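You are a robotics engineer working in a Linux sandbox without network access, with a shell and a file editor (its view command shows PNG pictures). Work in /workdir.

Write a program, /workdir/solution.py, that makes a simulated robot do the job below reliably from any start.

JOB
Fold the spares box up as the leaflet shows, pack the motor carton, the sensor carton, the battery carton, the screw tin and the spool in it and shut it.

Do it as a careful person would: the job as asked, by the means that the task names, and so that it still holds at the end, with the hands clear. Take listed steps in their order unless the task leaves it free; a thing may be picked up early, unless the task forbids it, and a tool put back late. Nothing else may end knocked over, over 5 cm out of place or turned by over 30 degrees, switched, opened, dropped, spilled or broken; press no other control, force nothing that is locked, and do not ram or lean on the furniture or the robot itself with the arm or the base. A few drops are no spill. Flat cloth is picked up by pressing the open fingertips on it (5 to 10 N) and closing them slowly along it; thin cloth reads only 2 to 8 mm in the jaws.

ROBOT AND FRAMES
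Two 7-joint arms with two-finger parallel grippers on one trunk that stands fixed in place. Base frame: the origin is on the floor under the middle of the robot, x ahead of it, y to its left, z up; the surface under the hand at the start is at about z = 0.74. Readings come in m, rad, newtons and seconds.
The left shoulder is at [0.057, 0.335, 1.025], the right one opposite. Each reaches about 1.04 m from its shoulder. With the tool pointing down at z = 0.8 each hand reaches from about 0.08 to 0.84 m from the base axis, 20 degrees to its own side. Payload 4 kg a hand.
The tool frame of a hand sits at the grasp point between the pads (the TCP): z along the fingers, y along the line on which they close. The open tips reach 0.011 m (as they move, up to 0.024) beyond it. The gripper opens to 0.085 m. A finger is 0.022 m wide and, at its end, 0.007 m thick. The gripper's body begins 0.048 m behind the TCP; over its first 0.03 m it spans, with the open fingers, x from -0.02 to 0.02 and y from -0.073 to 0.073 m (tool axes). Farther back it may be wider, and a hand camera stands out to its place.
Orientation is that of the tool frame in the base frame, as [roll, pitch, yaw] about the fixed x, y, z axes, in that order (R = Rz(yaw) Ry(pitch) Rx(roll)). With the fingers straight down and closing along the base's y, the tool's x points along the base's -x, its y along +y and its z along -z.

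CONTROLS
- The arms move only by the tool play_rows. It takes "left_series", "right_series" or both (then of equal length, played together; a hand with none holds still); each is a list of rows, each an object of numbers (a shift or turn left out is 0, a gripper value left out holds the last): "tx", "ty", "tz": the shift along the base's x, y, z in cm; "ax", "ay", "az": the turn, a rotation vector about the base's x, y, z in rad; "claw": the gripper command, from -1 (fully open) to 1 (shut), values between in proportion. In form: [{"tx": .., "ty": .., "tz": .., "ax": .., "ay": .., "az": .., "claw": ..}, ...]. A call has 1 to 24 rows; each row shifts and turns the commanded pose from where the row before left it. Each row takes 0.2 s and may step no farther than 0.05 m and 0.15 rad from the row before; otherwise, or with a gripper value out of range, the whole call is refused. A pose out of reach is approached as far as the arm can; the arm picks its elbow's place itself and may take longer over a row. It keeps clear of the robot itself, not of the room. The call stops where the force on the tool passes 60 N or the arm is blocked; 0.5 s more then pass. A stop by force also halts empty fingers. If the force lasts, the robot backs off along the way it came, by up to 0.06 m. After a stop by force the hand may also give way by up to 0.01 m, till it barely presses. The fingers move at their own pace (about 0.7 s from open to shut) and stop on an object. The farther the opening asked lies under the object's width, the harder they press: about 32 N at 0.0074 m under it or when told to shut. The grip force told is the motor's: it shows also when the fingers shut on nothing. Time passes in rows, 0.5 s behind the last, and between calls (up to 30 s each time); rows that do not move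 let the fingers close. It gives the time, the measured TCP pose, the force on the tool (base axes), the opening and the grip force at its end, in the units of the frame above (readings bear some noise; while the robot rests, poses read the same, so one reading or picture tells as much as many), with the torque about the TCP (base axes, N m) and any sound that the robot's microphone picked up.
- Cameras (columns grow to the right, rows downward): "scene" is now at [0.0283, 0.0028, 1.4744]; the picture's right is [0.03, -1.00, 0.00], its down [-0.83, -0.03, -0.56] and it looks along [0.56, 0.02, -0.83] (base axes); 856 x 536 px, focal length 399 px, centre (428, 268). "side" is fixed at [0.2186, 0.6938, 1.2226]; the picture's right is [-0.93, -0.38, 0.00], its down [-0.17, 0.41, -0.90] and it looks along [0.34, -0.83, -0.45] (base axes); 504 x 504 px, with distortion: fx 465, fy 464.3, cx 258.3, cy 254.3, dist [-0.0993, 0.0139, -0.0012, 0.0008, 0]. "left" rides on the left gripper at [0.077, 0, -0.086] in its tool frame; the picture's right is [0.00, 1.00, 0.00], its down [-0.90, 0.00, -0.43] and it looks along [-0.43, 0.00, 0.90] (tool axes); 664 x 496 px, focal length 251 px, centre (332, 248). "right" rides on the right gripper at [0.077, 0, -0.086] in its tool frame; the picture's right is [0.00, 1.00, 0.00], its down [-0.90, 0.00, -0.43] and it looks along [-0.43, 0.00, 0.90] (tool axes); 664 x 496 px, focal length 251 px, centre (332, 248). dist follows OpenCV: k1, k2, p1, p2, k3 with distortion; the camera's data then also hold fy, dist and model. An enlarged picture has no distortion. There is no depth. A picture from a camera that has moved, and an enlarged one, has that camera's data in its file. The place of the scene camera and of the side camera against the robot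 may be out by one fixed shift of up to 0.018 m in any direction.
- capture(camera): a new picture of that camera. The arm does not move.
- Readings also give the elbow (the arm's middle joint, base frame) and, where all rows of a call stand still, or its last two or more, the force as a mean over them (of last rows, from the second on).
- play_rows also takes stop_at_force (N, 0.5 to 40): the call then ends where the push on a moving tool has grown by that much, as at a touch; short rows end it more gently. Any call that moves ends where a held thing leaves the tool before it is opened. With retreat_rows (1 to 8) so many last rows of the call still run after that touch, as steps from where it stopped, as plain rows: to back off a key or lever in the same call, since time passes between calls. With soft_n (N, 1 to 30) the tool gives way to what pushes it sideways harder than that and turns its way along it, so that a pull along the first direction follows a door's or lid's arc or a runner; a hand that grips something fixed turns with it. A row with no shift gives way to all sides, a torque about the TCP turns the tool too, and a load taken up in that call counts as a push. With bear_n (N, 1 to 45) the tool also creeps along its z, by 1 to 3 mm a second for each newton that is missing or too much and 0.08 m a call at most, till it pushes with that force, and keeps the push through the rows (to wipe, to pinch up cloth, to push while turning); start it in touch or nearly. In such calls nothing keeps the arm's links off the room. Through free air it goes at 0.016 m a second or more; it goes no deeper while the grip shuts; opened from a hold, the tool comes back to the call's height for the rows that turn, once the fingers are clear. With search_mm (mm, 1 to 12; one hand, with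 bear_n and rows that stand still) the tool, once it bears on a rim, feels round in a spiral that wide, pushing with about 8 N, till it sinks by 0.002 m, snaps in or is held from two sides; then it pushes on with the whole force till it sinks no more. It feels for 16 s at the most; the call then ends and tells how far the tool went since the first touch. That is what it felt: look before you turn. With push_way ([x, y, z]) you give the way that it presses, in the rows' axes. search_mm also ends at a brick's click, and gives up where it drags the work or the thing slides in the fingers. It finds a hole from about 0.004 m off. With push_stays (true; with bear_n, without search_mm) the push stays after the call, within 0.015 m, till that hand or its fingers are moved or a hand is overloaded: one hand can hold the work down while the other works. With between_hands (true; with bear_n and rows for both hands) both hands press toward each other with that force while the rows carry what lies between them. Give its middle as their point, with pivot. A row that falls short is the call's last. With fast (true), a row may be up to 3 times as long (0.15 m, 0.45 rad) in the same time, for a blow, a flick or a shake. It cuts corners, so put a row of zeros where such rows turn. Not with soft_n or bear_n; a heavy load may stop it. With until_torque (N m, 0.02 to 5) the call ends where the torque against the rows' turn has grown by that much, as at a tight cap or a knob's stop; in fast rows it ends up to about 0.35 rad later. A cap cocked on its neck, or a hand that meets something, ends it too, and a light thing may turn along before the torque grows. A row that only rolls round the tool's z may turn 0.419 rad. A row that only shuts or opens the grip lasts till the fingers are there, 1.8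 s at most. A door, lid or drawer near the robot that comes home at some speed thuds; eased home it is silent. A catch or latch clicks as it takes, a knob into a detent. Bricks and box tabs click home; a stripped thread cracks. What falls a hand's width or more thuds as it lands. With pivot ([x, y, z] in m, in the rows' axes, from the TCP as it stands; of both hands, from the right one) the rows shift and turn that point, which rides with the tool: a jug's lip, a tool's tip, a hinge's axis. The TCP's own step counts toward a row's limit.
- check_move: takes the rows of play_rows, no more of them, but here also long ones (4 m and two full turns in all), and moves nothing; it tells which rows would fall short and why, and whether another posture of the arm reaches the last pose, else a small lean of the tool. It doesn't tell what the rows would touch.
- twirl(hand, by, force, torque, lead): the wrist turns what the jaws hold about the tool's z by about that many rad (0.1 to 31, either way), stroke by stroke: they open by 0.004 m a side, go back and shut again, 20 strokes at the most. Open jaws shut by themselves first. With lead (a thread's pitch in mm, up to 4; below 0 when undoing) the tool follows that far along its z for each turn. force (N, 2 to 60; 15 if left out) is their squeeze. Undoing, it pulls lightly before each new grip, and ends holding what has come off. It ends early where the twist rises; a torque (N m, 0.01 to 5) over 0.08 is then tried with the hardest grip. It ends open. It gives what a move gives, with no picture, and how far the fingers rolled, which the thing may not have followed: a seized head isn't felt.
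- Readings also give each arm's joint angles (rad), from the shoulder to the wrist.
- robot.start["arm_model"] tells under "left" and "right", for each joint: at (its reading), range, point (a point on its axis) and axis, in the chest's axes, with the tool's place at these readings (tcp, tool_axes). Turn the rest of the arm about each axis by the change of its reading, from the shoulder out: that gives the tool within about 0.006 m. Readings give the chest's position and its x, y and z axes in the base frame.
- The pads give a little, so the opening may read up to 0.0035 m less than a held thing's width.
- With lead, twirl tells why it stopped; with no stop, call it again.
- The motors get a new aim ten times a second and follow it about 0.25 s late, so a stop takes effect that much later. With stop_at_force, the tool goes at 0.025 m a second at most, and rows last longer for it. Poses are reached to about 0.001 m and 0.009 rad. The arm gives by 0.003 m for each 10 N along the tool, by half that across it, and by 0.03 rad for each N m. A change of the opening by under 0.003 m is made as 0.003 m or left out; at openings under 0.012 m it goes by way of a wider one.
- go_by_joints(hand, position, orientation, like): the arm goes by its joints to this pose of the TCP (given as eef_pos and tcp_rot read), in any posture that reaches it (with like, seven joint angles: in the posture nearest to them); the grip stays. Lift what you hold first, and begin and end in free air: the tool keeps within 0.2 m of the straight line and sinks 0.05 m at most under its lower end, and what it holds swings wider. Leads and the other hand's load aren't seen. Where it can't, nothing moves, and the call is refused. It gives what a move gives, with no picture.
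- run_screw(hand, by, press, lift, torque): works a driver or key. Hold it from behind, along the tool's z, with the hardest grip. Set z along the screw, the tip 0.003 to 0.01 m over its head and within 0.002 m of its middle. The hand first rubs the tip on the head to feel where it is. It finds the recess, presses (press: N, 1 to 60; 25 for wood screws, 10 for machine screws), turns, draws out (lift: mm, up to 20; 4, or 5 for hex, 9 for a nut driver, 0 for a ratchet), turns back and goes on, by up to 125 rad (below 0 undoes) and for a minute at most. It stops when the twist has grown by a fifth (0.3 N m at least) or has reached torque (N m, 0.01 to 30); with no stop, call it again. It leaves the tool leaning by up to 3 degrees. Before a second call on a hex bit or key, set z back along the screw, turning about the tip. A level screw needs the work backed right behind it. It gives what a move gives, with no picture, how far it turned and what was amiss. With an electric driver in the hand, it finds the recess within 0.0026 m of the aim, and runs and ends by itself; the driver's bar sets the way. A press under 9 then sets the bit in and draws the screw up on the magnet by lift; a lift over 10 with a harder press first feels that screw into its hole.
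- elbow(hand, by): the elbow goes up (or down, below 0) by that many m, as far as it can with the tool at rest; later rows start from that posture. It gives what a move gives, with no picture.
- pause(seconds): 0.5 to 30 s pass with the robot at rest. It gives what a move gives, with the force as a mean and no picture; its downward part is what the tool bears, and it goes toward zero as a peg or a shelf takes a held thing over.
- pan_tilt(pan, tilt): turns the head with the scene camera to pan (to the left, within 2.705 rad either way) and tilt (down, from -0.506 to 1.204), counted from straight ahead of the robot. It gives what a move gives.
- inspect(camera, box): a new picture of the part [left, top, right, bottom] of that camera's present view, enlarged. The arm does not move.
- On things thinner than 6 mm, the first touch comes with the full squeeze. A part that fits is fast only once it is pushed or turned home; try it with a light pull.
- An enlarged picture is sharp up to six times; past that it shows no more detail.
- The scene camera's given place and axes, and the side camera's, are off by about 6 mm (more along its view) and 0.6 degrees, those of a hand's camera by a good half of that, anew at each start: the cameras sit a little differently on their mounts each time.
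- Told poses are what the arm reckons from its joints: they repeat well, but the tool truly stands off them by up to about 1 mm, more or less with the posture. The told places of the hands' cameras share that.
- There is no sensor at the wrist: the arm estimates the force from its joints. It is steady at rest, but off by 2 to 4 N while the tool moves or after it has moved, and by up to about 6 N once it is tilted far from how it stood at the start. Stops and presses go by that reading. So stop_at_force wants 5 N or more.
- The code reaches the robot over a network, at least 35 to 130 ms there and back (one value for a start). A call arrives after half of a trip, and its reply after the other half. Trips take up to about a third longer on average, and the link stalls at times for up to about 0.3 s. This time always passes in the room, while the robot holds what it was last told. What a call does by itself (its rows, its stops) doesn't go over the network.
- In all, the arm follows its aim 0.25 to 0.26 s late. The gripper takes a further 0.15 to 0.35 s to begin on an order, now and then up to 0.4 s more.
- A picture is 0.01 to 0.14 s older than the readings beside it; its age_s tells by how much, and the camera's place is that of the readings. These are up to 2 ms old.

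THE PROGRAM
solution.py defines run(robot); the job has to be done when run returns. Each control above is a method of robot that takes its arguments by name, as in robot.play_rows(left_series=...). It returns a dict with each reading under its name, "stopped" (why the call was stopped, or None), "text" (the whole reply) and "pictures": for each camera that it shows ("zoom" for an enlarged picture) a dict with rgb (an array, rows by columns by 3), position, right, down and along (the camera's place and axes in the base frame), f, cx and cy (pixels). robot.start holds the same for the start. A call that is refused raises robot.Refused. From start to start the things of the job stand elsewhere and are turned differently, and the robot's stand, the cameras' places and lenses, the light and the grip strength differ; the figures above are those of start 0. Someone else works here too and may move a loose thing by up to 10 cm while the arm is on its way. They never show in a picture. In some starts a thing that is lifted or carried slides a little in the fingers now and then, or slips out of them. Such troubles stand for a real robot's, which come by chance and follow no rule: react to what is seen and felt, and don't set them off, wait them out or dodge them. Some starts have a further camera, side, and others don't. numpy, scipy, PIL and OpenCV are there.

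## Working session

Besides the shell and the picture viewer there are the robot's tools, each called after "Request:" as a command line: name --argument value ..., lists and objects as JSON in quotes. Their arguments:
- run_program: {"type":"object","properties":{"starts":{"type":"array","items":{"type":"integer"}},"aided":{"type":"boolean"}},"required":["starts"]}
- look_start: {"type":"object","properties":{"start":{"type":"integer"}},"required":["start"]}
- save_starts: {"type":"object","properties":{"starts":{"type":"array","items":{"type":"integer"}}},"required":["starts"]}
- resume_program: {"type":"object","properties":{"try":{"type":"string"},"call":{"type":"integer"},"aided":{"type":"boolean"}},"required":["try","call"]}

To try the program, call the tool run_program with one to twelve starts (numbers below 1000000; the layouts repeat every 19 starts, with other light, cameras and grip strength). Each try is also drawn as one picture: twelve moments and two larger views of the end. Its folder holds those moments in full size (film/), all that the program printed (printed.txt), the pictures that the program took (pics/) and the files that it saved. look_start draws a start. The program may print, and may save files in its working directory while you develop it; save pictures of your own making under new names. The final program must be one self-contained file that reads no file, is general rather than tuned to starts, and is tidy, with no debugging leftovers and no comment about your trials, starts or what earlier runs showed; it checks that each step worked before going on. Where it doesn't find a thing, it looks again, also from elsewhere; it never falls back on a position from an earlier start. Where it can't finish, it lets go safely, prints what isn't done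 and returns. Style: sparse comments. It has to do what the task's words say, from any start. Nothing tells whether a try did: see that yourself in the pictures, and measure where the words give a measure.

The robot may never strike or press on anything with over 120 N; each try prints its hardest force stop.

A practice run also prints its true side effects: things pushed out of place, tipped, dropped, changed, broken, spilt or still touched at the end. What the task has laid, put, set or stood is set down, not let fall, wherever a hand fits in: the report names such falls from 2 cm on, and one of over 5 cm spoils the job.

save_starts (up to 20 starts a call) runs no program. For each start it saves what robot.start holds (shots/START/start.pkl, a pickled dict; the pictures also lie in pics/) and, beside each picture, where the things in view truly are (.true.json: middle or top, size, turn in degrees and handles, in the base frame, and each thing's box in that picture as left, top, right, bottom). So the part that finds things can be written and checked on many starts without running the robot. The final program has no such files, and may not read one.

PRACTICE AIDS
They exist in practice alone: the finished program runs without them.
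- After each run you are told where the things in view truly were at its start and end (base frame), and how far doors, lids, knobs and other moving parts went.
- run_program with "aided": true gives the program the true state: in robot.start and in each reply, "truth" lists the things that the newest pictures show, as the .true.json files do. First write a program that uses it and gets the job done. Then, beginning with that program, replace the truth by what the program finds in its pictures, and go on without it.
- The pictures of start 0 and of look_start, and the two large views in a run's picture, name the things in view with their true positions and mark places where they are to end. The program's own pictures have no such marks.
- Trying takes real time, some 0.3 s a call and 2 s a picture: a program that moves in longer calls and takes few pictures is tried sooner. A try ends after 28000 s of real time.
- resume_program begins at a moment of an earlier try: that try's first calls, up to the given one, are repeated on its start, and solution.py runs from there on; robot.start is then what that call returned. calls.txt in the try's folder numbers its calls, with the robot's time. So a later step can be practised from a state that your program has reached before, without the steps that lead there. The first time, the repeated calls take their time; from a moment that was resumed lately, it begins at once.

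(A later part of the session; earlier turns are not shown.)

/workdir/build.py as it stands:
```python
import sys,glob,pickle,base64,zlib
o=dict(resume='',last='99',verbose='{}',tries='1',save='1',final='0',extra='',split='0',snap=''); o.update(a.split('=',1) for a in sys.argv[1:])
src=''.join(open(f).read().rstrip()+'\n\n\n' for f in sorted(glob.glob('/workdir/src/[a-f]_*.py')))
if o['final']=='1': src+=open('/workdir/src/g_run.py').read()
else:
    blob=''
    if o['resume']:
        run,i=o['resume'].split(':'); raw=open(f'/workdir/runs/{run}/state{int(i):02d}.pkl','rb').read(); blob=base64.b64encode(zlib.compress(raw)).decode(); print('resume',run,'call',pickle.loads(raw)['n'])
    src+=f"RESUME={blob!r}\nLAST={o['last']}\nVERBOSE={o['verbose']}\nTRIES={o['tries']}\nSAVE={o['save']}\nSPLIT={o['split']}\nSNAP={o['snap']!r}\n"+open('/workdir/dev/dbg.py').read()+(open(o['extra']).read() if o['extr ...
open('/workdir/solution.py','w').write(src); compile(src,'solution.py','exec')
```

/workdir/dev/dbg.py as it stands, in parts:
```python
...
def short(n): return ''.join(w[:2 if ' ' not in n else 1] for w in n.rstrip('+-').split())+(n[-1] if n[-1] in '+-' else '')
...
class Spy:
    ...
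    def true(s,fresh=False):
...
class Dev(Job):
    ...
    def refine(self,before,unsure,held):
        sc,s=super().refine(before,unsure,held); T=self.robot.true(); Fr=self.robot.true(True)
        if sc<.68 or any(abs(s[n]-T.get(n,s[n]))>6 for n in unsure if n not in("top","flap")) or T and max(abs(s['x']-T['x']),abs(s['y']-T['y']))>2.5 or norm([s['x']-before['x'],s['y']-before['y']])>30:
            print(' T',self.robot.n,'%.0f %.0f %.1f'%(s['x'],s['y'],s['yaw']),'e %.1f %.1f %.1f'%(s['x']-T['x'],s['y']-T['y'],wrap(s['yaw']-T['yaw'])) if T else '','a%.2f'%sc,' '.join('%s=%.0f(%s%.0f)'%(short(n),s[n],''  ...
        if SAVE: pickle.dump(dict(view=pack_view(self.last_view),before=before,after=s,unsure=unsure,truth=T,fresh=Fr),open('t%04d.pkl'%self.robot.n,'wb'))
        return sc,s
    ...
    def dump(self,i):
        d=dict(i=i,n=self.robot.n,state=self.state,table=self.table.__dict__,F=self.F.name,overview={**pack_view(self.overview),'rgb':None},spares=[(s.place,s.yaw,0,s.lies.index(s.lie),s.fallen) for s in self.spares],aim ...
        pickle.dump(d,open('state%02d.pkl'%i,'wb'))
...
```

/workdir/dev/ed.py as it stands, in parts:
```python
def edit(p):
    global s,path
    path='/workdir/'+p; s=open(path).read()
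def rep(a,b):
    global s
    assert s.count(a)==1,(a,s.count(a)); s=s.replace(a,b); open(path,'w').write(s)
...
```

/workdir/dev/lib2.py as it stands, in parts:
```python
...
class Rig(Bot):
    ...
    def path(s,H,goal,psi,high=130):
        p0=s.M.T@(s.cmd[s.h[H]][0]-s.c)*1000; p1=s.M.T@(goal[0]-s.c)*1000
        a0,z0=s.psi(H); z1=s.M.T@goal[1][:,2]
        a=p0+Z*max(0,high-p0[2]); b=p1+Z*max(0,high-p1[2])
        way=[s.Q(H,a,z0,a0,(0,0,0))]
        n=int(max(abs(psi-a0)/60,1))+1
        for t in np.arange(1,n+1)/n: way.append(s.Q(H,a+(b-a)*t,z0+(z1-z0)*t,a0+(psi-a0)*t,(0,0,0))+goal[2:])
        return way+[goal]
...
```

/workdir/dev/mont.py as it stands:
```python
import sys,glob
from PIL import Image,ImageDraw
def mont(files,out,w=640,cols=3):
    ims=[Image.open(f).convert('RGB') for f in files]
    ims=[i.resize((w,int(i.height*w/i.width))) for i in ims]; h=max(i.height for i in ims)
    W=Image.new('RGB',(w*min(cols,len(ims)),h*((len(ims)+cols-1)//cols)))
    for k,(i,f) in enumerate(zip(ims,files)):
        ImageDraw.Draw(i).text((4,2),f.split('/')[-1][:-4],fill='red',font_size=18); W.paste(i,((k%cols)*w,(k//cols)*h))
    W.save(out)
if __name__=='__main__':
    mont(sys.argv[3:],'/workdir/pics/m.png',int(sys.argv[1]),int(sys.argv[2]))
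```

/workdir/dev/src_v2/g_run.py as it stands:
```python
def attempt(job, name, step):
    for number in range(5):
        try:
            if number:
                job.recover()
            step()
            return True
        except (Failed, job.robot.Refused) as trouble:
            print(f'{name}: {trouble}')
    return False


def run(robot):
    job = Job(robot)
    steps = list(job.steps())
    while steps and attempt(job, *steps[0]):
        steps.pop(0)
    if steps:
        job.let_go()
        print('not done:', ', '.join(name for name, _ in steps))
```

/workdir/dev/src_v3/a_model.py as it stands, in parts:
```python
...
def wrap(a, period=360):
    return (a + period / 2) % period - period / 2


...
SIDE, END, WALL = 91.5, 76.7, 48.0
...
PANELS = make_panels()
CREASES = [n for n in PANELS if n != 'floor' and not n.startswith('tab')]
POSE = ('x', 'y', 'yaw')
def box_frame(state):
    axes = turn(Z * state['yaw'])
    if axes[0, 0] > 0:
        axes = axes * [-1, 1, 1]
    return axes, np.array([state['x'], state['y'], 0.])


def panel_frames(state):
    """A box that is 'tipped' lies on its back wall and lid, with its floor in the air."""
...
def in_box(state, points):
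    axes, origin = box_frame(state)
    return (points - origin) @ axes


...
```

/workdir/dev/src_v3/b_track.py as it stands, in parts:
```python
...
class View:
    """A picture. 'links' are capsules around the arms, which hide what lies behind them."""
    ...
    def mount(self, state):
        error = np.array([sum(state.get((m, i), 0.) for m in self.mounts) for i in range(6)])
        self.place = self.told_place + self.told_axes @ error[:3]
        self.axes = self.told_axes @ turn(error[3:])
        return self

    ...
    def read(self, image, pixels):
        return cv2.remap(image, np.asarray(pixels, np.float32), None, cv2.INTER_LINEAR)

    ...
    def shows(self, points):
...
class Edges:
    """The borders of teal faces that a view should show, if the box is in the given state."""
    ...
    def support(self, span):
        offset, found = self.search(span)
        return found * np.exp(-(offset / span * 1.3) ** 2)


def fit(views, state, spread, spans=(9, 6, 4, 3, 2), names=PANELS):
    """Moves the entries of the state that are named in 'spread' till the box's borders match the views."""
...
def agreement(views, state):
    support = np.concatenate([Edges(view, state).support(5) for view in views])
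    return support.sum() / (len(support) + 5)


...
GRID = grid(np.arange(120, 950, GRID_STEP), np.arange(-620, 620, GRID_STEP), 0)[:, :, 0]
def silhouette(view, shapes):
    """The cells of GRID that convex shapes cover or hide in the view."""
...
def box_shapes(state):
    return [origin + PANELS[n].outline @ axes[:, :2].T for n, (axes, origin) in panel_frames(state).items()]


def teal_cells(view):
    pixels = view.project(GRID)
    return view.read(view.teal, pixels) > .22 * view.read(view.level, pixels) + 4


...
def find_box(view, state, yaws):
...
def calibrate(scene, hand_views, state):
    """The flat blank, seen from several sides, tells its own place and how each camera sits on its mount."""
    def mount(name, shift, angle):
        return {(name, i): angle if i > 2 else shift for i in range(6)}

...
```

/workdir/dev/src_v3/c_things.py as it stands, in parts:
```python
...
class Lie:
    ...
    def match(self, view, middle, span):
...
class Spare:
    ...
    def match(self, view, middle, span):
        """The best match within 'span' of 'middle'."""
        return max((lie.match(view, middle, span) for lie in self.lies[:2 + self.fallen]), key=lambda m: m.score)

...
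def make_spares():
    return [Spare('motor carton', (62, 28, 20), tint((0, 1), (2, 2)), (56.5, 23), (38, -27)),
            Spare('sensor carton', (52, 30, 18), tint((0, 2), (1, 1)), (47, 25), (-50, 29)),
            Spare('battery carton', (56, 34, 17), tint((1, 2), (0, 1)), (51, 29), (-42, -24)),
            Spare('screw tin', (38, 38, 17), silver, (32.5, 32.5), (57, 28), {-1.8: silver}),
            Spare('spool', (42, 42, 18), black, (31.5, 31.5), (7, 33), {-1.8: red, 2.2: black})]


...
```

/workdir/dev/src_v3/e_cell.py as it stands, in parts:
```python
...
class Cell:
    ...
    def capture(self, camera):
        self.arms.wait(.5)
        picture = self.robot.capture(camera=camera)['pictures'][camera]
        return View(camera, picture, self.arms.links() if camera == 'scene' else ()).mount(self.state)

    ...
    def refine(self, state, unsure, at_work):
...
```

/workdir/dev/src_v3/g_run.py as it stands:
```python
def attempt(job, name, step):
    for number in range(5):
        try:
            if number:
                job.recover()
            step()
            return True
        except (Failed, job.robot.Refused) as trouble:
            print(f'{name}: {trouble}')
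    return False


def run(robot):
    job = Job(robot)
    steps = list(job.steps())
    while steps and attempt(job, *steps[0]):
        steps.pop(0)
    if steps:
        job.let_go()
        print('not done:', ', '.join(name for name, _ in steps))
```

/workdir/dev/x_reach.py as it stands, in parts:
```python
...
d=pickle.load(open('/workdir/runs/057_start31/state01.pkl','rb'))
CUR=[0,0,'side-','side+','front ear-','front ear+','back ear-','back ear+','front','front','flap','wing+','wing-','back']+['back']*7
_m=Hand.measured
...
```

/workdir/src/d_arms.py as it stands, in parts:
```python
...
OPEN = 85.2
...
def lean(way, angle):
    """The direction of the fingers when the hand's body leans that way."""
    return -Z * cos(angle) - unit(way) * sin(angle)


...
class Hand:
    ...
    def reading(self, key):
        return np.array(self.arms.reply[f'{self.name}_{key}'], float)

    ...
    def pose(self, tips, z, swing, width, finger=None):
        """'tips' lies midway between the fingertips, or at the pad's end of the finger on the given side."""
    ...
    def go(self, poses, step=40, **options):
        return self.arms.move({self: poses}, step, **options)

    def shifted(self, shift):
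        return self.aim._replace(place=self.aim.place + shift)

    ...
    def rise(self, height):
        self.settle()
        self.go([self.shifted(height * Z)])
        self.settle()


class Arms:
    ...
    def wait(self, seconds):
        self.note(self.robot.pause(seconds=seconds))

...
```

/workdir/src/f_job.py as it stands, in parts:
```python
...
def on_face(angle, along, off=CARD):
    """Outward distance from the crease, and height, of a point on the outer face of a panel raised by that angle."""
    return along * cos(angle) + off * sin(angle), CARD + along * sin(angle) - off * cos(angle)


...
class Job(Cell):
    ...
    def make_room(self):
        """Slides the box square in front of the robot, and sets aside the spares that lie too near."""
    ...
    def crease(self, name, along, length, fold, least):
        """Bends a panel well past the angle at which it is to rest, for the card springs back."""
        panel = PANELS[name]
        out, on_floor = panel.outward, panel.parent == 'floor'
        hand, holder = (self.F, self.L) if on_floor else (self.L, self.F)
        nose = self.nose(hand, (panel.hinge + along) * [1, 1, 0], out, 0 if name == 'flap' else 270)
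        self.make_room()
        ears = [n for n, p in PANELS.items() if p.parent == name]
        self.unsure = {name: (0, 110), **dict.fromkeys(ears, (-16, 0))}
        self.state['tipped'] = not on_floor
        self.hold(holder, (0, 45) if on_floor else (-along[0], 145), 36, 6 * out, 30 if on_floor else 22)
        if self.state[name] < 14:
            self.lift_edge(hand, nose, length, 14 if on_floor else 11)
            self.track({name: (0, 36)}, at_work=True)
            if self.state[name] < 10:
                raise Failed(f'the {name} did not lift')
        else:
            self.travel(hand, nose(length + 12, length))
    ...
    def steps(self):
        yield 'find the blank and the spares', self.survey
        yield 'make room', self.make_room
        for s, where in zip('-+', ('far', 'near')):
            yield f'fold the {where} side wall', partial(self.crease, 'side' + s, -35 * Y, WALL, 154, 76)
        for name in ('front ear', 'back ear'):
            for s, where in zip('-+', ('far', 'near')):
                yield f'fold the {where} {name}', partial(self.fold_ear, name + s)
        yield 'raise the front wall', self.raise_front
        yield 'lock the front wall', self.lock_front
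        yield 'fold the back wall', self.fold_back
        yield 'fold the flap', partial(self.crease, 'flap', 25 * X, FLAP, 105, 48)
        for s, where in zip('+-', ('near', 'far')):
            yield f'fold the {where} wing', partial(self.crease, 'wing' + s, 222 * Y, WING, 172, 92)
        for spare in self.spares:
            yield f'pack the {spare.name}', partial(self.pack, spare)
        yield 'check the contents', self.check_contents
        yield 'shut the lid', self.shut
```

```bash
cd /workdir && python3 build.py final=1 && for d in runs/075_start*; do echo "$d: $(cat $d/printed.txt | tr '\n' '|' | cut -c1-300)"; done; python3 dev/mont.py 430 3 $(for s in 324 325 330 333 336 337 338 339 340; do ls runs/075_start$s/pics/*zoom.png | sort -V | tail -1; done)
```

```text
runs/075_start324: pack the motor carton: the motor carton is not in the fingers|
runs/075_start325: 
runs/075_start326: lock the front wall: the tabs did not click|lock the front wall: the box is not where it was|lock the front wall: the box is not where it was|lock the front wall: the box is not where it was|lock the front wall: the box is not where it was|not done: lock the front wall, fold the back wall, fold the 
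runs/075_start330: 
runs/075_start333: 
runs/075_start336: shut the lid: the lid did not stay shut|shut the lid: the lid did not stay shut|
runs/075_start337: fold the near side wall: the side+ rests at 65 degrees|fold the near side wall: the side+ rests at 65 degrees|
runs/075_start338: 
runs/075_start339: 
runs/075_start340: make room: the battery carton is not in the fingers|
```

View /workdir/pics/m.png

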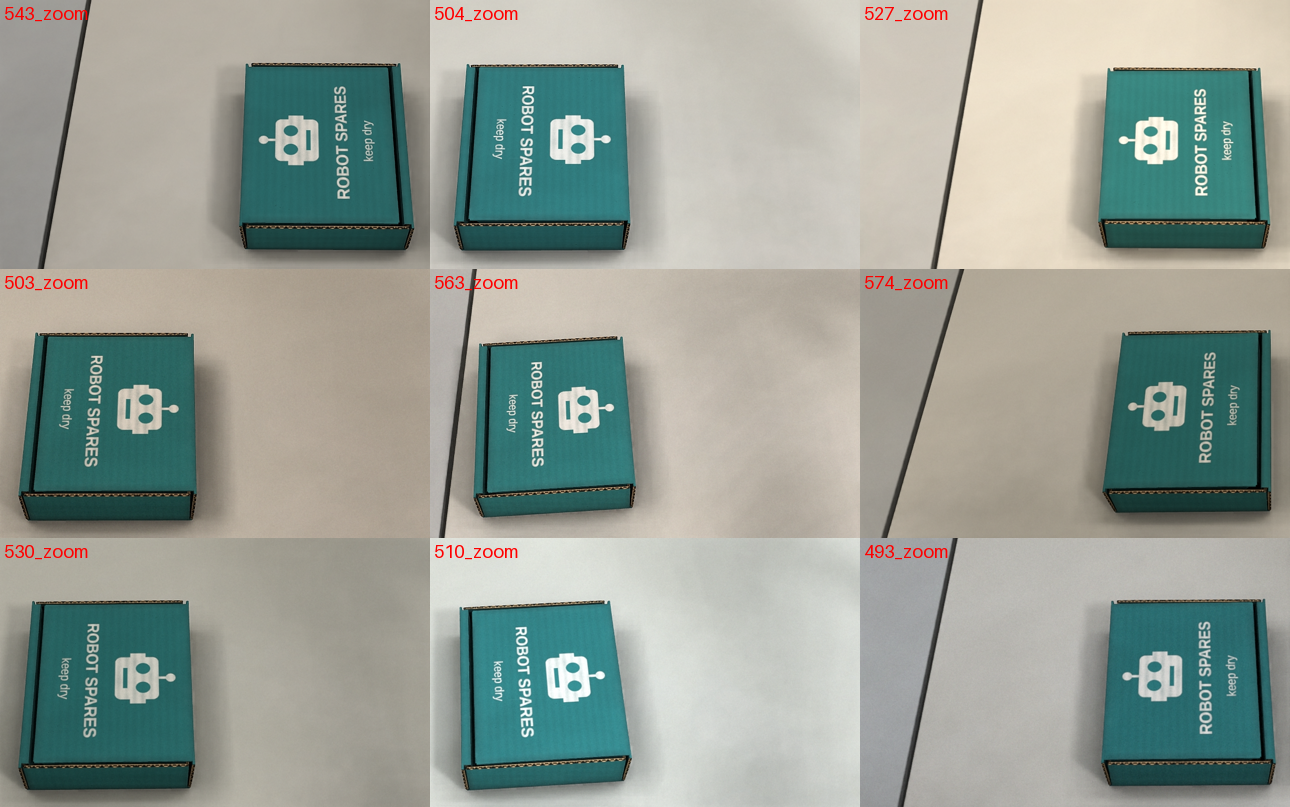

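```bash
cd /workdir && ls runs/075_start336/pics/*zoom.png | sort -V | tail -13 | xargs -n1 basename | tr '\n' ' '; echo; ls runs/075_start337/pics/*zoom.png | sort -V | head -34 | xargs -n1 basename | tr '\n' ' '; python3 dev/mont.py 430 3 $(ls runs/075_start336/pics/*zoom.png | sort -V | tail -12)
```

```text
488_zoom.png 489_zoom.png 490_zoom.png 495_zoom.png 515_zoom.png 517_zoom.png 518_zoom.png 522_zoom.png 539_zoom.png 541_zoom.png 542_zoom.png 546_zoom.png 563_zoom.png 
007_zoom.png 043_zoom.png 044_zoom.png 049_zoom.png 050_zoom.png 122_zoom.png 131_zoom.png 133_zoom.png 134_zoom.png 139_zoom.png 147_zoom.png 154_zoom.png 155_zoom.png 156_zoom.png 161_zoom.png 168_zoom.png 175_zoom.png 179_zoom.png 180_zoom.png 181_zoom.png 185_zoom.png 195_zoom.png 198_zoom.png 199_zoom.png 200_zoom.png 205_zoom.png 214_zoom.png 215_zoom.png 216_zoom.png 221_zoom.png 232_zoom.png 233_zoom.png 234_zoom.png 239_zoom.png 
```

View /workdir/pics/m.png

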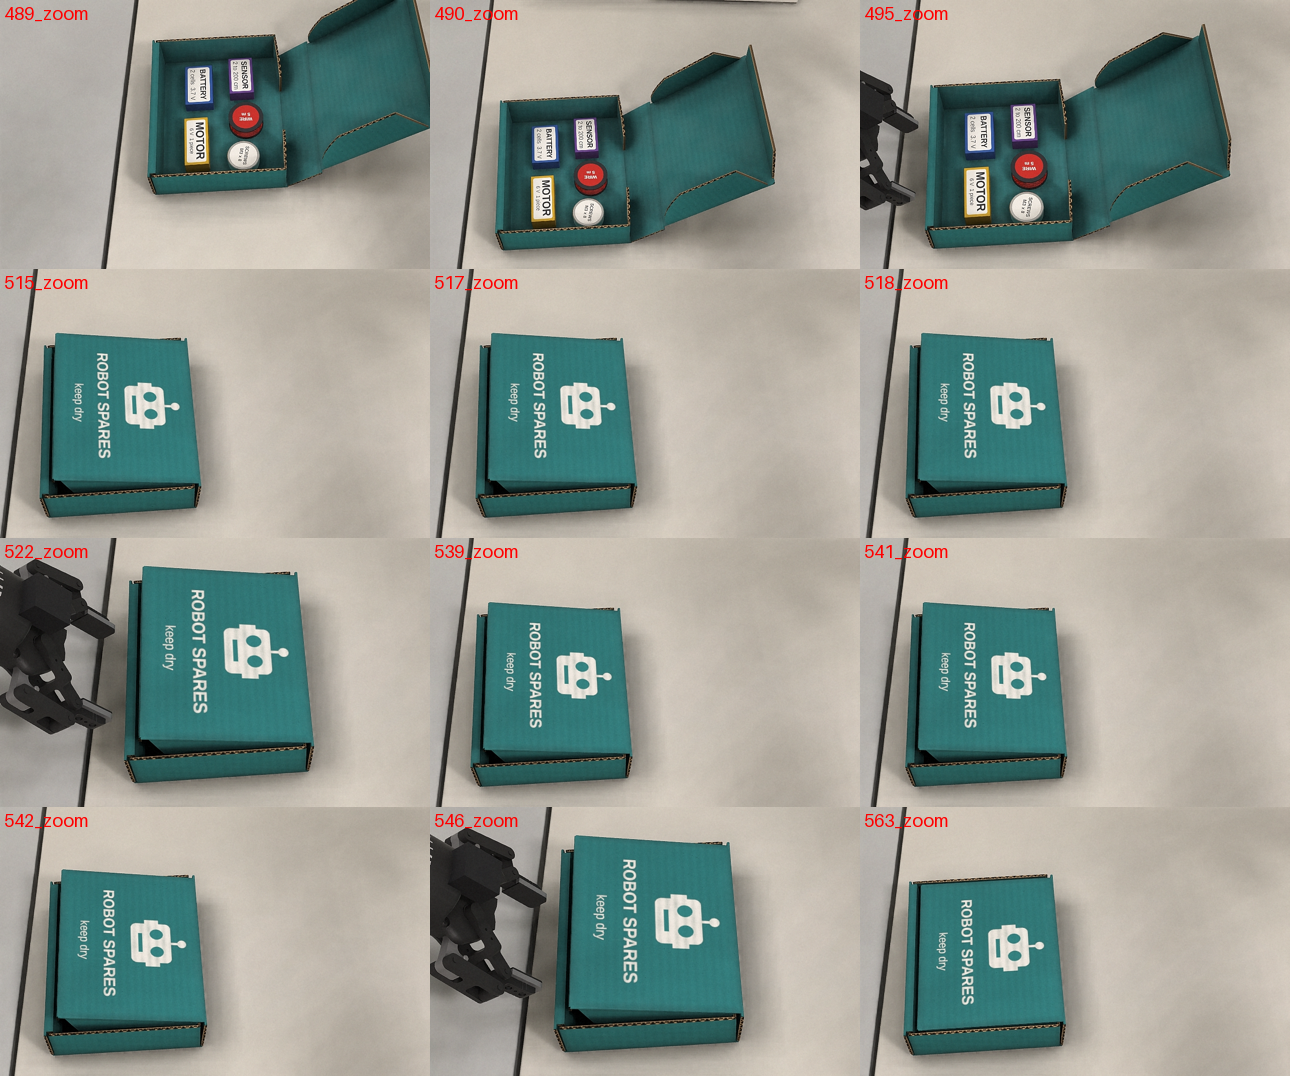

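```bash
cd /workdir && tail -78 runs/075_start336/calls.txt | awk '{printf "%s:%.1f%s ", $1, $2-p, substr($4,1,2); p=$2} END{print ""}'; echo; tail -26 runs/075_start338/calls.txt | awk '{printf "%s:%.1f%s ", $1, $2-p, substr($4,1,2); p=$2} END{print ""}';  echo; tail -52 runs/063_start219/calls.txt | awk '{printf "%s:%.1f%s ", $1, $2-p, substr($4,1,2); p=$2} END{print ""}'; python3 dev/mont.py 430 3 $(for n in 156 161 168 175 179 181 185 195 198; do echo runs/075_start337/pics/${n}_zoom.png; done)
```

```text
431:864.4pl 432:1.2pl 433:1.1pl 434:1.1pa 435:0.1ca 436:3.3pl 437:0.1in 438:0.6in 439:0.8in 440:5.9pl 441:3.4pl 442:1.5pl 443:0.1in 444:1.1pl 445:2.9pl 446:1.0pl 447:3.4pl 448:3.0pl 449:2.1pl 450:1.8pl 451:1.8pl 452:3.9pl 453:1.8pl 454:1.6pl 455:1.8pl 456:1.6pa 457:1.1pl 458:1.0pl 459:5.5pl 460:3.2pl 461:5.5pa 462:0.1in 463:3.6pl 464:0.0in 465:2.4in 466:7.8pl 467:3.5pl 468:1.6pl 469:0.0in 470:1.1pl 471:2.7pl 472:3.4pl 473:1.8pl 474:1.7pl 475:4.0pl 476:1.8pl 477:1.5pl 478:1.7pl 479:1.6pa 480:1.2pl 481:0.9pl 482:5.4pl 483:3.2pl 484:5.6pa 485:0.0in 486:3.6pl 487:0.0in 488:2.5in 489:7.8pl 490:3.5pl 491:1.5pl 492:0.1in 493:1.1pl 494:2.6pl 495:3.3pl 496:1.8pl 497:1.9pl 498:4.0pl 499:1.8pl 500:1.5pl 501:1.8pl 502:10.6pa 503:1.1pl 504:1.0pl 505:5.4pl 506:3.2pl 507:5.5pa 508:0.1in 

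453:922.5in 454:0.6in 455:0.8in 456:6.1pl 457:3.2pl 458:1.6pl 459:0.1in 460:1.2pl 461:3.0pl 462:1.0pl 463:3.4pl 464:3.0pl 465:2.2pl 466:1.8pl 467:1.9pl 468:4.0pl 469:1.8pl 470:1.7pl 471:1.9pl 472:10.6pa 473:1.2pl 474:1.0pl 475:5.4pl 476:3.0pl 477:5.6pa 478:0.2in 

445:899.3ca 446:4.2pl 447:0.1in 448:1.2in 449:0.8in 450:6.6pl 451:3.2pl 452:1.6pl 453:0.1in 454:1.0pl 455:3.8pl 456:1.1pl 457:3.3pl 458:3.0pl 459:2.2pl 460:1.8pl 461:1.8pl 462:4.0pl 463:1.8pl 464:1.6pl 465:1.2pl 466:1.7pl 467:1.6pa 468:1.3pl 469:1.2pl 470:5.4pl 471:3.0pl 472:5.5pa 473:0.1in 474:3.6pl 475:0.0in 476:2.5in 477:7.8pl 478:3.1pl 479:1.6pl 480:0.1in 481:1.3pl 482:2.7pl 483:3.3pl 484:1.8pl 485:1.8pl 486:4.0pl 487:1.8pl 488:1.6pl 489:1.8pl 490:10.6pa 491:1.3pl 492:1.7pl 493:5.5pl 494:2.9pl 495:5.6pa 496:0.1in 
```

View /workdir/pics/m.png

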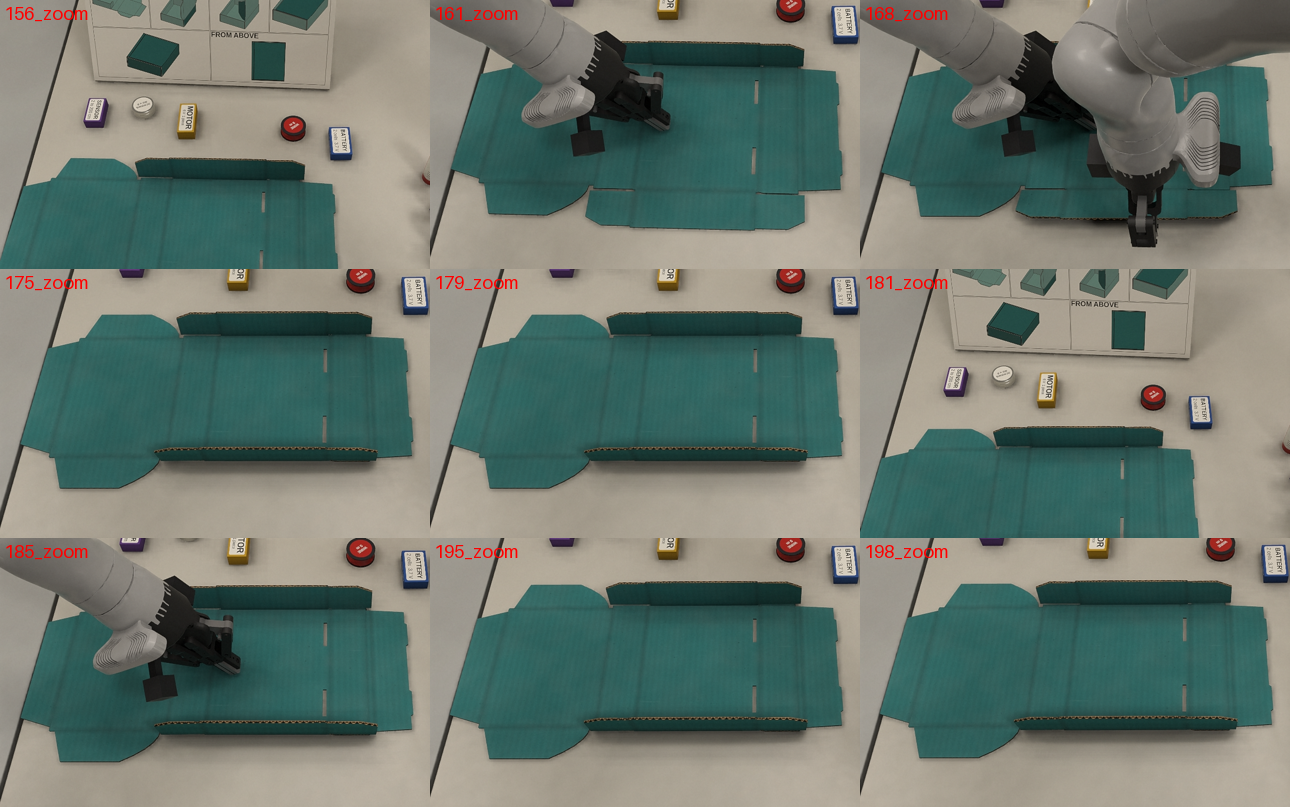

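```bash
cd /workdir && cat > dev/offline.py <<'E'
import sys,pickle,json,glob,numpy as np,cv2
exec(''.join(open(f).read()+'\n\n' for f in sorted(glob.glob('/workdir/src/[a-f]_*.py'))))
def load(path):
    j=json.load(open(path[:-4]+'.json')); j['rgb']=cv2.imread(path)[...,::-1]
    cam=path[:-4].split('_')[-1]
    return View('scene' if cam=='zoom' else cam,j)
def pics(run): return sorted(glob.glob(f'/workdir/runs/{run}/pics/*.png'),key=lambda p:int(p.split('/')[-1].split('_')[0]))
def calib(run):
    P=[p for p in pics(run) if '/000_' not in p]
    s=find_box(load(P[0]),dict.fromkeys([*CREASES,'tipped'],0.),range(0,360,3))
    return calibrate(load(P[1]),[load(p) for p in P[2:10]],s)
def show(s,*names): return ' '.join('%s=%.1f'%(k,s[k]) for k in (*POSE,*names))
E
cat > /tmp/t337.py <<'E'
exec(open('/workdir/dev/offline.py').read())
run='075_start337'; S=calib(run); print(show(S)); R=f'/workdir/runs/{run}/pics/'
c=Cell.__new__(Cell)
def ref(n,s,un,w=False):
    c.zoom=lambda *a:load(R+f'{n}_zoom.png').mount(s); sc,s=c.refine(s,un,w); print(n,round(sc,2),show(s,*un)); return s
un=lambda k:{'side'+k:(0,110),'front ear'+k:(-16,0),'back ear'+k:(-16,0)}
s=find_box(load(R+'154_zoom.png').mount(S),{**S,'side-':84},S['yaw']+np.arange(-60,61,3))
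s=ref(154,{**s,'front ear-':-6,'back ear-':-6},un('-')); s=ref(155,s,{})
s.update({'side+':20,'front ear+':-6,'back ear+':-6}); pickle.dump(s,open('/tmp/s337.pkl','wb'))
for n in (175,179,195,198,214): s=ref(n,s,un('+'))
v=load(R+'175_zoom.png').mount(s); s=pickle.load(open('/tmp/s337.pkl','rb'))
s=fit([v],s,dict(x=10,y=10,yaw=3),(18,10,6,3),[n for n in PANELS if n not in un('+')]); print(show(s))
teal,shown=teal_cells(v.mount(s)),v.shows(GRID)
for a in range(56,100,2):
    o={**s,'side+':a}; e=Edges(v,o); sup=e.support(4); m=np.isin(e.owner,[e.names.index(k) for k in un('+')])
    print(a,m.sum(),'%.1f %.1f'%((sup-.3).sum(),sup[m].sum()),((silhouette(v,box_shapes(o))^teal)&shown).sum(),end=' | ')
E
python3 /tmp/t337.py
```

```text
x=398.4 y=108.4 yaw=8.9
154 0.98 x=430.6 y=78.9 yaw=-1.5 side-=83.5 front ear-=-1.2 back ear-=-1.1
155 0.97 x=430.5 y=78.9 yaw=-1.5
175 0.95 x=432.7 y=79.2 yaw=-0.1 side+=65.3 front ear+=0.0 back ear+=-0.3
179 0.95 x=432.9 y=79.1 yaw=-0.0 side+=84.8 front ear+=0.0 back ear+=0.2
195 0.95 x=431.5 y=79.6 yaw=0.1 side+=84.8 front ear+=0.2 back ear+=0.6
198 0.96 x=431.5 y=79.6 yaw=0.1 side+=84.8 front ear+=0.1 back ear+=0.5
214 0.95 x=431.0 y=79.7 yaw=0.2 side+=85.4 front ear+=-4.5 back ear+=-4.1
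x=432.7 y=79.2 yaw=-0.1
56 73 144.6 0.0 1412 | 58 70 145.5 0.0 1368 | 60 69 145.1 0.0 1300 | 62 70 144.7 0.6 1210 | 64 51 172.2 22.3 1107 | 66 43 189.8 37.6 1091 | 68 41 183.1 27.8 1018 | 70 99 159.6 24.1 1034 | 72 112 151.9 23.7 1044 | 74 112 147.6 23.1 1035 | 76 112 145.8 23.7 1036 | 78 112 146.1 24.0 1035 | 80 112 146.7 24.4 1034 | 82 111 148.3 25.7 1034 | 84 111 174.1 51.2 1034 | 86 111 181.8 59.5 1023 | 88 110 164.5 41.8 1014 | 90 109 159.7 36.8 1014 | 92 108 158.6 35.4 1014 | 94 108 158.1 34.3 1013 | 96 107 157.3 33.2 1001 | 98 106 156.1 31.7 1001 | 
```

```bash
cd /workdir && cat > /tmp/e3.py <<'E'
exec(open('/workdir/dev/ed.py').read())
edit('src/f_job.py')
rep("""        self.make_room()
        ears = [n""","""        self.make_room()
        if self.state[name] > least + 4:
            return
        ears = [n""")
E
python3 /tmp/e3.py && cat > dev/x_336.py <<'E'
def run(robot):
    robot=Spy(robot); J=robot.J=Dev(robot); T=robot.true(); J.state={**dict.fromkeys([*CREASES,'tipped'],0.),**T}
    J.F,J.L=J.arms.hands[::-1] if box_frame(J.state)[0][1,1]>0 else J.arms.hands
    L=J.L; L.aim=L.aim._replace(width=OPEN)
    def fork(s,h,angle,width):
        z=lean(Y,angle); return J.pose(L,np.array([0,s,h])+3.5*np.cross(X,z),z,0,width,-Y)
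    def on_lid(angle,along,width=OPEN):
        s,h=on_face(90+angle,along,4.5); return fork(END+s,WALL+h,min(55,np.degrees(np.arccos((2-s)/88.5))),width)
    off=L.aim.place-on_lid(80,79).place; print('off',off)
    def say(k):
        T=robot.true(); print(k,(L.reading('force')@box_frame(J.state)[0]).round(),*['%s=%.1f'%(short(n),T[n]) for n in('back','lid','flap','wing+','wing-') if n in T])
    say('start')
    for k in((83,80),(85,81),(87,81.4),(88.5,81.7),(90,82),(92,82)):
        L.go([on_lid(*k)],3); say(k)
    J.arms.wait(10); say('dwell')
    L.go([L.shifted(box_frame(J.state)[0]@[0,3,10])],4); L.rise(70); J.arms.wait(8); robot.capture(camera='scene'); say('end')
E
python3 build.py extra=dev/x_336.py
```

```text
(no output)
```

Request:
resume_program --try "075_start336" --call 454 --aided true

```text
start 336: the program ran to its end; ended at 935 s after 12 calls; force stops 0; side effects: none; picture: runs/079_start336/film.png
truly, at the start (base frame, m): spares box middle [0.404, -0.073, 0.741], turned -157.0 degrees; motor carton middle [0.694, 0.019, 0.75], turned -76.0 degrees; spares box inside top [0.405, -0.075, 0.743], turned -157.0 degrees; sensor carton middle [0.618, 0.074, 0.749], turned -79.0 degrees; battery carton middle [0.6, -0.003, 0.748], turned -96.0 degrees; screw tin middle [0.681, -0.063, 0.748], turned 169.0 degrees; spool middle [0.692, -0.206, 0.749], turned 87.0 degrees; spares box lid middle [0.481, -0.254, 0.741], turned to 0.0 degrees (shut 90.0, open 0.0); spares box lid flap middle [0.516, -0.338, 0.741], turned to 0.0 degrees (shut 90.0, open 0.0); spares box back wall middle [0.443, -0.166, 0.741], turned to -0.0 degrees (shut 90.0, open 0.0); spares box right lid wing middle [0.385, -0.298, 0.741], turned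 to 0.0 degrees (shut 90.0, open 0.0); spares box left lid wing middle [0.579, -0.216, 0.741], turned to 0.0 degrees (shut 90.0, open 0.0); contact cleaner bottle middle [0.525, -0.458, 0.79], turned -90.0 degrees; spares box right back ear middle [0.337, -0.21, 0.741], turned to 0.0 degrees (shut 90.0, open 0.0); spares box left back ear middle [0.55, -0.121, 0.741], turned to 0.0 degrees (shut 90.0, open 0.0); glue remover bottle middle [0.465, -0.458, 0.777], turned -90.0 degrees
truly, at the end (base frame, m): spares box middle [0.433, 0.071, 0.741], turned -176.0 degrees; motor carton middle [0.395, 0.096, 0.753], turned -176.0 degrees; spares box inside top [0.433, 0.069, 0.743], turned -176.0 degrees; sensor carton middle [0.479, 0.044, 0.752], turned -175.0 degrees; battery carton middle [0.475, 0.097, 0.751], turned -176.0 degrees; screw tin middle [0.377, 0.04, 0.751], turned 172.0 degrees; spool middle [0.428, 0.038, 0.752], turned 90.0 degrees; spares box wall top middle [0.428, 0.144, 0.79], turned to 87.9 degrees (shut 90.0, open 0.0); spares box lid flap middle [0.429, 0.135, 0.794], turned to 91.8 degrees (shut 90.0, open 0.0); spares box front wall middle [0.428, 0.148, 0.766], turned to 89.4 degrees (shut 90.0, open 0.0); spares box inner wall middle [0.428, 0.141, 0.766], turned to 91.3 degrees (shut 90.0, open 0.0); spares box lid middle [0.433, 0.062, 0.802], turned to 83.7 degrees (shut 90.0, open 0.0); spares box left front ear middle [0.491, 0.148, 0.766], turned to 89.6 degrees (shut 90.0, open 0.0); spares box right front ear middle [0.366, 0.14, 0.766], turned to 89.6 degrees (shut 90.0, open 0.0); spares box back wall middle [0.437, -0.007, 0.766], turned to 86.5 degrees (shut 90.0, open 0.0); spares box right back ear middle [0.372, -0.006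, 0.766], turned to 89.3 degrees (shut 90.0, open 0.0)
truly, parts that move: spares box lid turns from 90 (shut) to 0 (open) degrees: 0 at the start, -0.6 to 83.7 on the way, 83.7 at the end; spares box lid flap turns from 90 (shut) to 0 (open) degrees: 0 at the start, 0 to 105.9 on the way, 91.8 at the end; spares box back wall turns from 90 (shut) to 0 (open) degrees: -0 at the start, -0.1 to 90.5 on the way, 86.5 at the end; spares box right lid wing turns from 90 (shut) to 0 (open) degrees: 0 at the start, 0 to 167.5 on the way, 100.1 at the end; spares box left lid wing turns from 90 (shut) to 0 (open) degrees: 0 at the start, 0 to 166.7 on the way, 99.7 at the end; spares box right back ear turns from 90 (shut) to 0 (open) degrees: 0 at the start, -22.7 to 149.2 on the way, 89.3 at the end; spares box left back ear turns from 90 (shut) to 0 (open) degrees: 0 at the start, -13.4 to 146.5 on the way, 89.5 at the end; spares box front wall turns from 90 (shut) to 0 (open) degrees: -0 at the start, -0 to 91.1 on the way, 89.4 at the end
off [ 0.8 -1.4  0.4]
start [2. 0. 4.] ba=86.3 li=81.1 fl=92.0
(83, 80) [2. 2. 6.] ba=86.7 li=82.3 fl=92.2
(85, 81) [3. 1. 8.] ba=86.8 li=82.4 fl=92.3
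(87, 81.4) [ 3.  2. 13.] ba=86.9 li=82.5 fl=92.4
(88.5, 81.7) [ 4.  2. 15.] ba=87.0 li=82.5 fl=92.5
(90, 82) [ 5.  3. 19.] ba=87.2 li=82.4 fl=92.8
(92, 82) [ 6.  4. 24.] ba=87.6 li=82.1 fl=93.2
dwell [ 4.  0. 18.] ba=89.8 li=82.1 fl=95.2
  !! 8 ['stopped in row 3 (right hand): the held thing left the tool; the commanded pose is now the measured one']
end [ 1. -1. -0.] ba=86.5 li=83.7 fl=91.8
```

```bash
cd /workdir && python3 build.py final=1 && sed -n 1,75p src/c_things.py; cat > /tmp/t336.py <<'E'
exec(open('/workdir/dev/offline.py').read())
s={**dict.fromkeys(CREASES,89.),'tipped':0,'x':433,'y':71,'yaw':184,'back':87,'lid':82.4,'wing+':100.1,'wing-':99.7}
for n,p in (('tin',(377,40,0)),('sensor',(479,44,0)),('spool',(428,38,0)),('motor',(395,96,0)),('battery',(475,97,0))): print(n,in_box(s,np.array(p)).round(1))
a,o=panel_frames(s)['wing+']
for z in (0,3): print(in_box(s,o+np.c_[PANELS['wing+'].outline[4:7],[z]*3]@a.T).round(1).tolist())
E
python3 /tmp/t336.py
```

```text
# ---------------------------------------------------------------- seeing the spares and the table

def ramp(value, low, high):
    return np.clip((value - low) / (high - low), 0, 1)


def tint(high, low):
    """Tells where in a picture, given in log units, the channels 'high' all exceed the channels 'low'."""
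    def colour(logs):
        strength = np.min([logs[..., a] - logs[..., b] for a, b in zip(high, low)], 0)
        return ramp(strength / np.maximum(cv2.dilate(strength, np.ones((9, 9))), .3), .2, .55)
    return colour


def silver(logs):
    return (1 - ramp(np.ptp(logs - white(logs), axis=-1), .2, .45)) * ramp(logs.mean(-1), 4.4, 4.8)


def red(logs):
    return ramp(logs[..., 0] - logs[..., 1:].max(-1), .3, .8)


def black(logs):
    return ramp(logs[..., 1:].max(-1) - logs[..., 0], -.7, -.25) * ramp(-logs.max(-1), -5, -4.65)


def edge_map(logs):
    """Crests of the gradient, as complex numbers of twice their angle: both sides of an edge count alike."""
    rows, columns = np.gradient(cv2.GaussianBlur(logs, (0, 0), .6), axis=(0, 1))
    power = (rows ** 2 + columns ** 2).sum(-1)
    return ((rows + 1j * columns) ** 2).sum(-1) / (cv2.dilate(power, np.ones((3, 3))) + .03 ** 2)


Match = namedtuple('Match', 'score place yaw lie')


class Lie:
    """A way in which a spare can lie: its size, an outline on its top, and the colours at distances out from that."""

    def __init__(self, size, outline, colours):
        self.length, self.width, self.height = size
        self.round = self.length == self.width
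        if self.round:
            self.normals = np.array([[cos(a), sin(a), 0] for a in range(0, 360, 6)])
            self.edge = self.normals * outline[0] / 2
        else:
            half = np.array([*outline, 0]) / 2
            sides = [(g * n, t * (t @ half - 2)) for n, t in ((X, Y), (Y, X)) for g in (1, -1)]
            self.edge = np.concatenate([n * half + np.linspace(-t, t, 15) for n, t in sides])
            self.normals = np.repeat([n for n, _ in sides], 15, 0)
        self.colours = colours

    def match(self, view, middle, span):
        steps = np.arange(-span - 40, span + 41)
        logs = view.logs(grid(steps, steps, 0)[:, :, 0] + middle + self.height * Z)
        edges = edge_map(logs)
        rings = [(offset, colour(logs)) for offset, colour in self.colours.items()]
        if min(image.sum() for _, image in rings) < len(self.edge):
            return Match(0, middle, 0, self)

        def score(yaw, mean):
            edge, normals = ((p @ turn(Z * yaw).T)[:, :2] for p in (self.edge, self.normals))
            double = (normals @ [1, 1j]) ** 2
            total = mean(edges.real, edge, double.real) + mean(edges.imag, edge, double.imag)
            for offset, image in rings:
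                total *= mean(image, edge + offset * normals, abs(double))
            return total

        def everywhere(image, offsets, weights):
            kernel = np.zeros((81, 81), np.float32)
            np.add.at(kernel, tuple(np.rint(offsets + 40).astype(int).T), weights / len(offsets))
            return cv2.filter2D(image, -1, kernel)[40:-40, 40:-40]

        def nearby(image, offsets, weights):
            return view.read(image, (spots[:, None] + offsets + 40)[..., ::-1]) @ weights / len(offsets)
tin [58. 27.  0.]
sensor [-44.   30.1   0. ]
spool [ 7.3 32.6  0. ]
motor [ 36.2 -27.6   0. ]
battery [-43.7 -23.    0. ]
[[83.1, 39.8, 25.1], [81.6, 23.5, 19.6], [81.6, -46.8, 32.8]]
[[80.1, 39.9, 25.6], [78.6, 23.6, 20.2], [78.6, -46.7, 33.3]]
```

```bash
cd /workdir && sed -n 76,125p src/c_things.py; python3 dev/mont.py 900 1 runs/075_start336/pics/495_zoom.png
```

```text
        scores = np.array([score(yaw, everywhere) for yaw in range(0, 1 if self.round else 180, 6)])
        k, i, j = np.unravel_index(scores.argmax(), scores.shape)
        spots = grid(i + np.arange(-1.5, 1.6, .25), j + np.arange(-1.5, 1.6, .25), 0).reshape(-1, 3)[:, :2]
        yaws = [0] if self.round else 6 * k + np.arange(-5, 5.1, .5)
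        scores = np.array([score(yaw, nearby) for yaw in yaws])
        weights = np.maximum(scores - .95 * scores.max(), 0) + 1e-12
        place = middle + [*np.average(spots, 0, weights.sum(0)) - span, 0]
        return Match(scores.max(), place, np.average(yaws, 0, weights.sum(1)), self)


class Spare:
    """A spare lies label up, unless it has fallen. 'slot' is its place on the box's floor."""

    def __init__(self, name, size, colour, label, slot, label_colours=None):
        self.name, self.slot = name, np.array([*slot, 2 * CARD])
        length, width, height = size
        self.lies = [Lie(size, label, label_colours or {1.3: colour}),
                     Lie(size, (length - .5, width - .5), {-1.3: colour})]
        if length != width:
            self.lies.append(Lie((length, height, width), (length, height), {-1.8: colour}))
        self.place, self.yaw, self.lie, self.fallen = None, 0, self.lies[0], False

    def match(self, view, middle, span):
        """The best match within 'span' of 'middle'."""
        return max((lie.match(view, middle, span) for lie in self.lies[:2 + self.fallen]), key=lambda m: m.score)

    def points(self):
        lie, steps = self.lie, np.linspace(-.5, .5, 9)
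        foot = lie.normals[::3] * lie.width / 2 if lie.round else grid(steps * lie.length, steps[::2] * lie.width, 0)
        foot = self.place + foot.reshape(-1, 3) @ turn(Z * self.yaw).T
        return np.r_[foot, foot + lie.height * Z]


def make_spares():
    return [Spare('motor carton', (62, 28, 20), tint((0, 1), (2, 2)), (56.5, 23), (38, -27)),
            Spare('sensor carton', (52, 30, 18), tint((0, 2), (1, 1)), (47, 25), (-50, 29)),
            Spare('battery carton', (56, 34, 17), tint((1, 2), (0, 1)), (51, 29), (-42, -24)),
            Spare('screw tin', (38, 38, 17), silver, (32.5, 32.5), (57, 28), {-1.8: silver}),
            Spare('spool', (42, 42, 18), black, (31.5, 31.5), (7, 33), {-1.8: red, 2.2: black})]


def morph(mask, operation, rows, columns):
    return cv2.morphologyEx(mask.astype(np.uint8), operation, np.ones((rows, columns))) > 0


def free_distance(taken):
    return cv2.distanceTransform((~taken).astype(np.uint8), cv2.DIST_L2, 5) * GRID_STEP
```

View /workdir/pics/m.png

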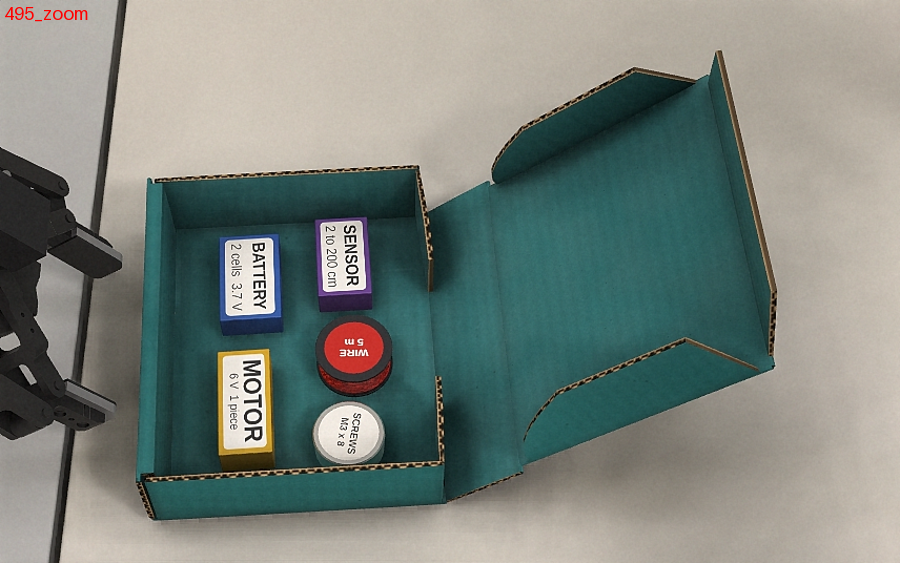

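```bash
cd /workdir && cat > /tmp/slots.py <<'E'
exec(open('/workdir/dev/offline.py').read())
E={s.name:[] for s in make_spares()}
for f in sorted(glob.glob('runs/0[5-7]*/state20.pkl')):
    if int(f[5:8]) not in (55,56,57,71): continue
    t=pickle.load(open(f,'rb'))['truth']; b=t['spares box']; st=dict(x=b['centre'][0]*1000,y=b['centre'][1]*1000,yaw=b['yaw'])
    for s in make_spares(): E[s.name].append([*(in_box(st,np.array(t[s.name]['centre'])*1000)-s.slot)[:2],wrap(t[s.name]['yaw']-b['yaw'],180)])
for n,e in E.items():
    e=np.array(e); print(n,'dx',np.sort(e[:,0]).round().astype(int).tolist(),'dy',np.sort(e[:,1]).round().astype(int).tolist(),'yaw %.0f'%np.median(abs(e[:,2])))
run='075_start336'; S=calib(run); R=f'/workdir/runs/{run}/pics/'
s={**S,**dict.fromkeys(CREASES,89.),'x':433,'y':71,'yaw':184,'back':43,'lid':0,'flap':58,'wing+':100,'wing-':100}
v=load(R+'490_zoom.png').mount(s); s=fit([v],s,dict(x=10,y=10,yaw=3,back=4),(18,10,6,3)); print(show(s,'back'),agreement([v],s))
for sp in make_spares():
    m=sp.match(v,box_frame(s)[1]+box_frame(s)[0]@sp.slot,15); print(sp.name,'%.2f'%m.score,in_box(s,m.place).round(1))
E
python3 /tmp/slots.py
```

```text
motor carton dx [-5, -2, -2, -2, -2, -1, -1, -1, -1, -1, -1, 0, 0, 0, 0, 0] dy [-2, -2, -1, -1, -1, -1, 0, 0, 0, 0, 0, 0, 1, 1, 1, 1] yaw 0
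sensor carton dx [-1, -1, -1, -1, -1, 0, 0, 0, 0, 0, 0, 0, 0, 0, 1, 1] dy [-1, -1, 0, 0, 0, 0, 0, 0, 0, 1, 1, 1, 1, 1, 3, 4] yaw 1
battery carton dx [-4, -4, -3, -2, -2, -1, -1, -1, -1, -1, -1, -1, 0, 0, 0, 1] dy [-2, -1, -1, 0, 0, 0, 0, 0, 0, 1, 1, 1, 1, 1, 3, 5] yaw 0
screw tin dx [-1, -1, -1, 0, 0, 0, 0, 0, 0, 0, 1, 1, 1, 2, 2, 3] dy [-2, -2, -2, -2, -1, -1, -1, -1, 0, 0, 0, 0, 0, 1, 1, 3] yaw 58
spool dx [-2, -2, -1, -1, -1, -1, 0, 0, 0, 0, 1, 1, 1, 1, 1, 2] dy [-3, -1, -1, -1, -1, 0, 0, 0, 0, 0, 1, 1, 2, 2, 2, 4] yaw 50
x=434.2 y=65.5 yaw=183.1 back=39.2 0.858754114817456
motor carton 0.82 [ 37.  -26.9   3. ]
sensor carton 0.81 [-52.4  28.4   3. ]
battery carton 0.76 [-42.6 -23.9   3. ]
screw tin 0.71 [57.9 27.1  3. ]
spool 0.75 [ 7.2 31.9  3. ]
```

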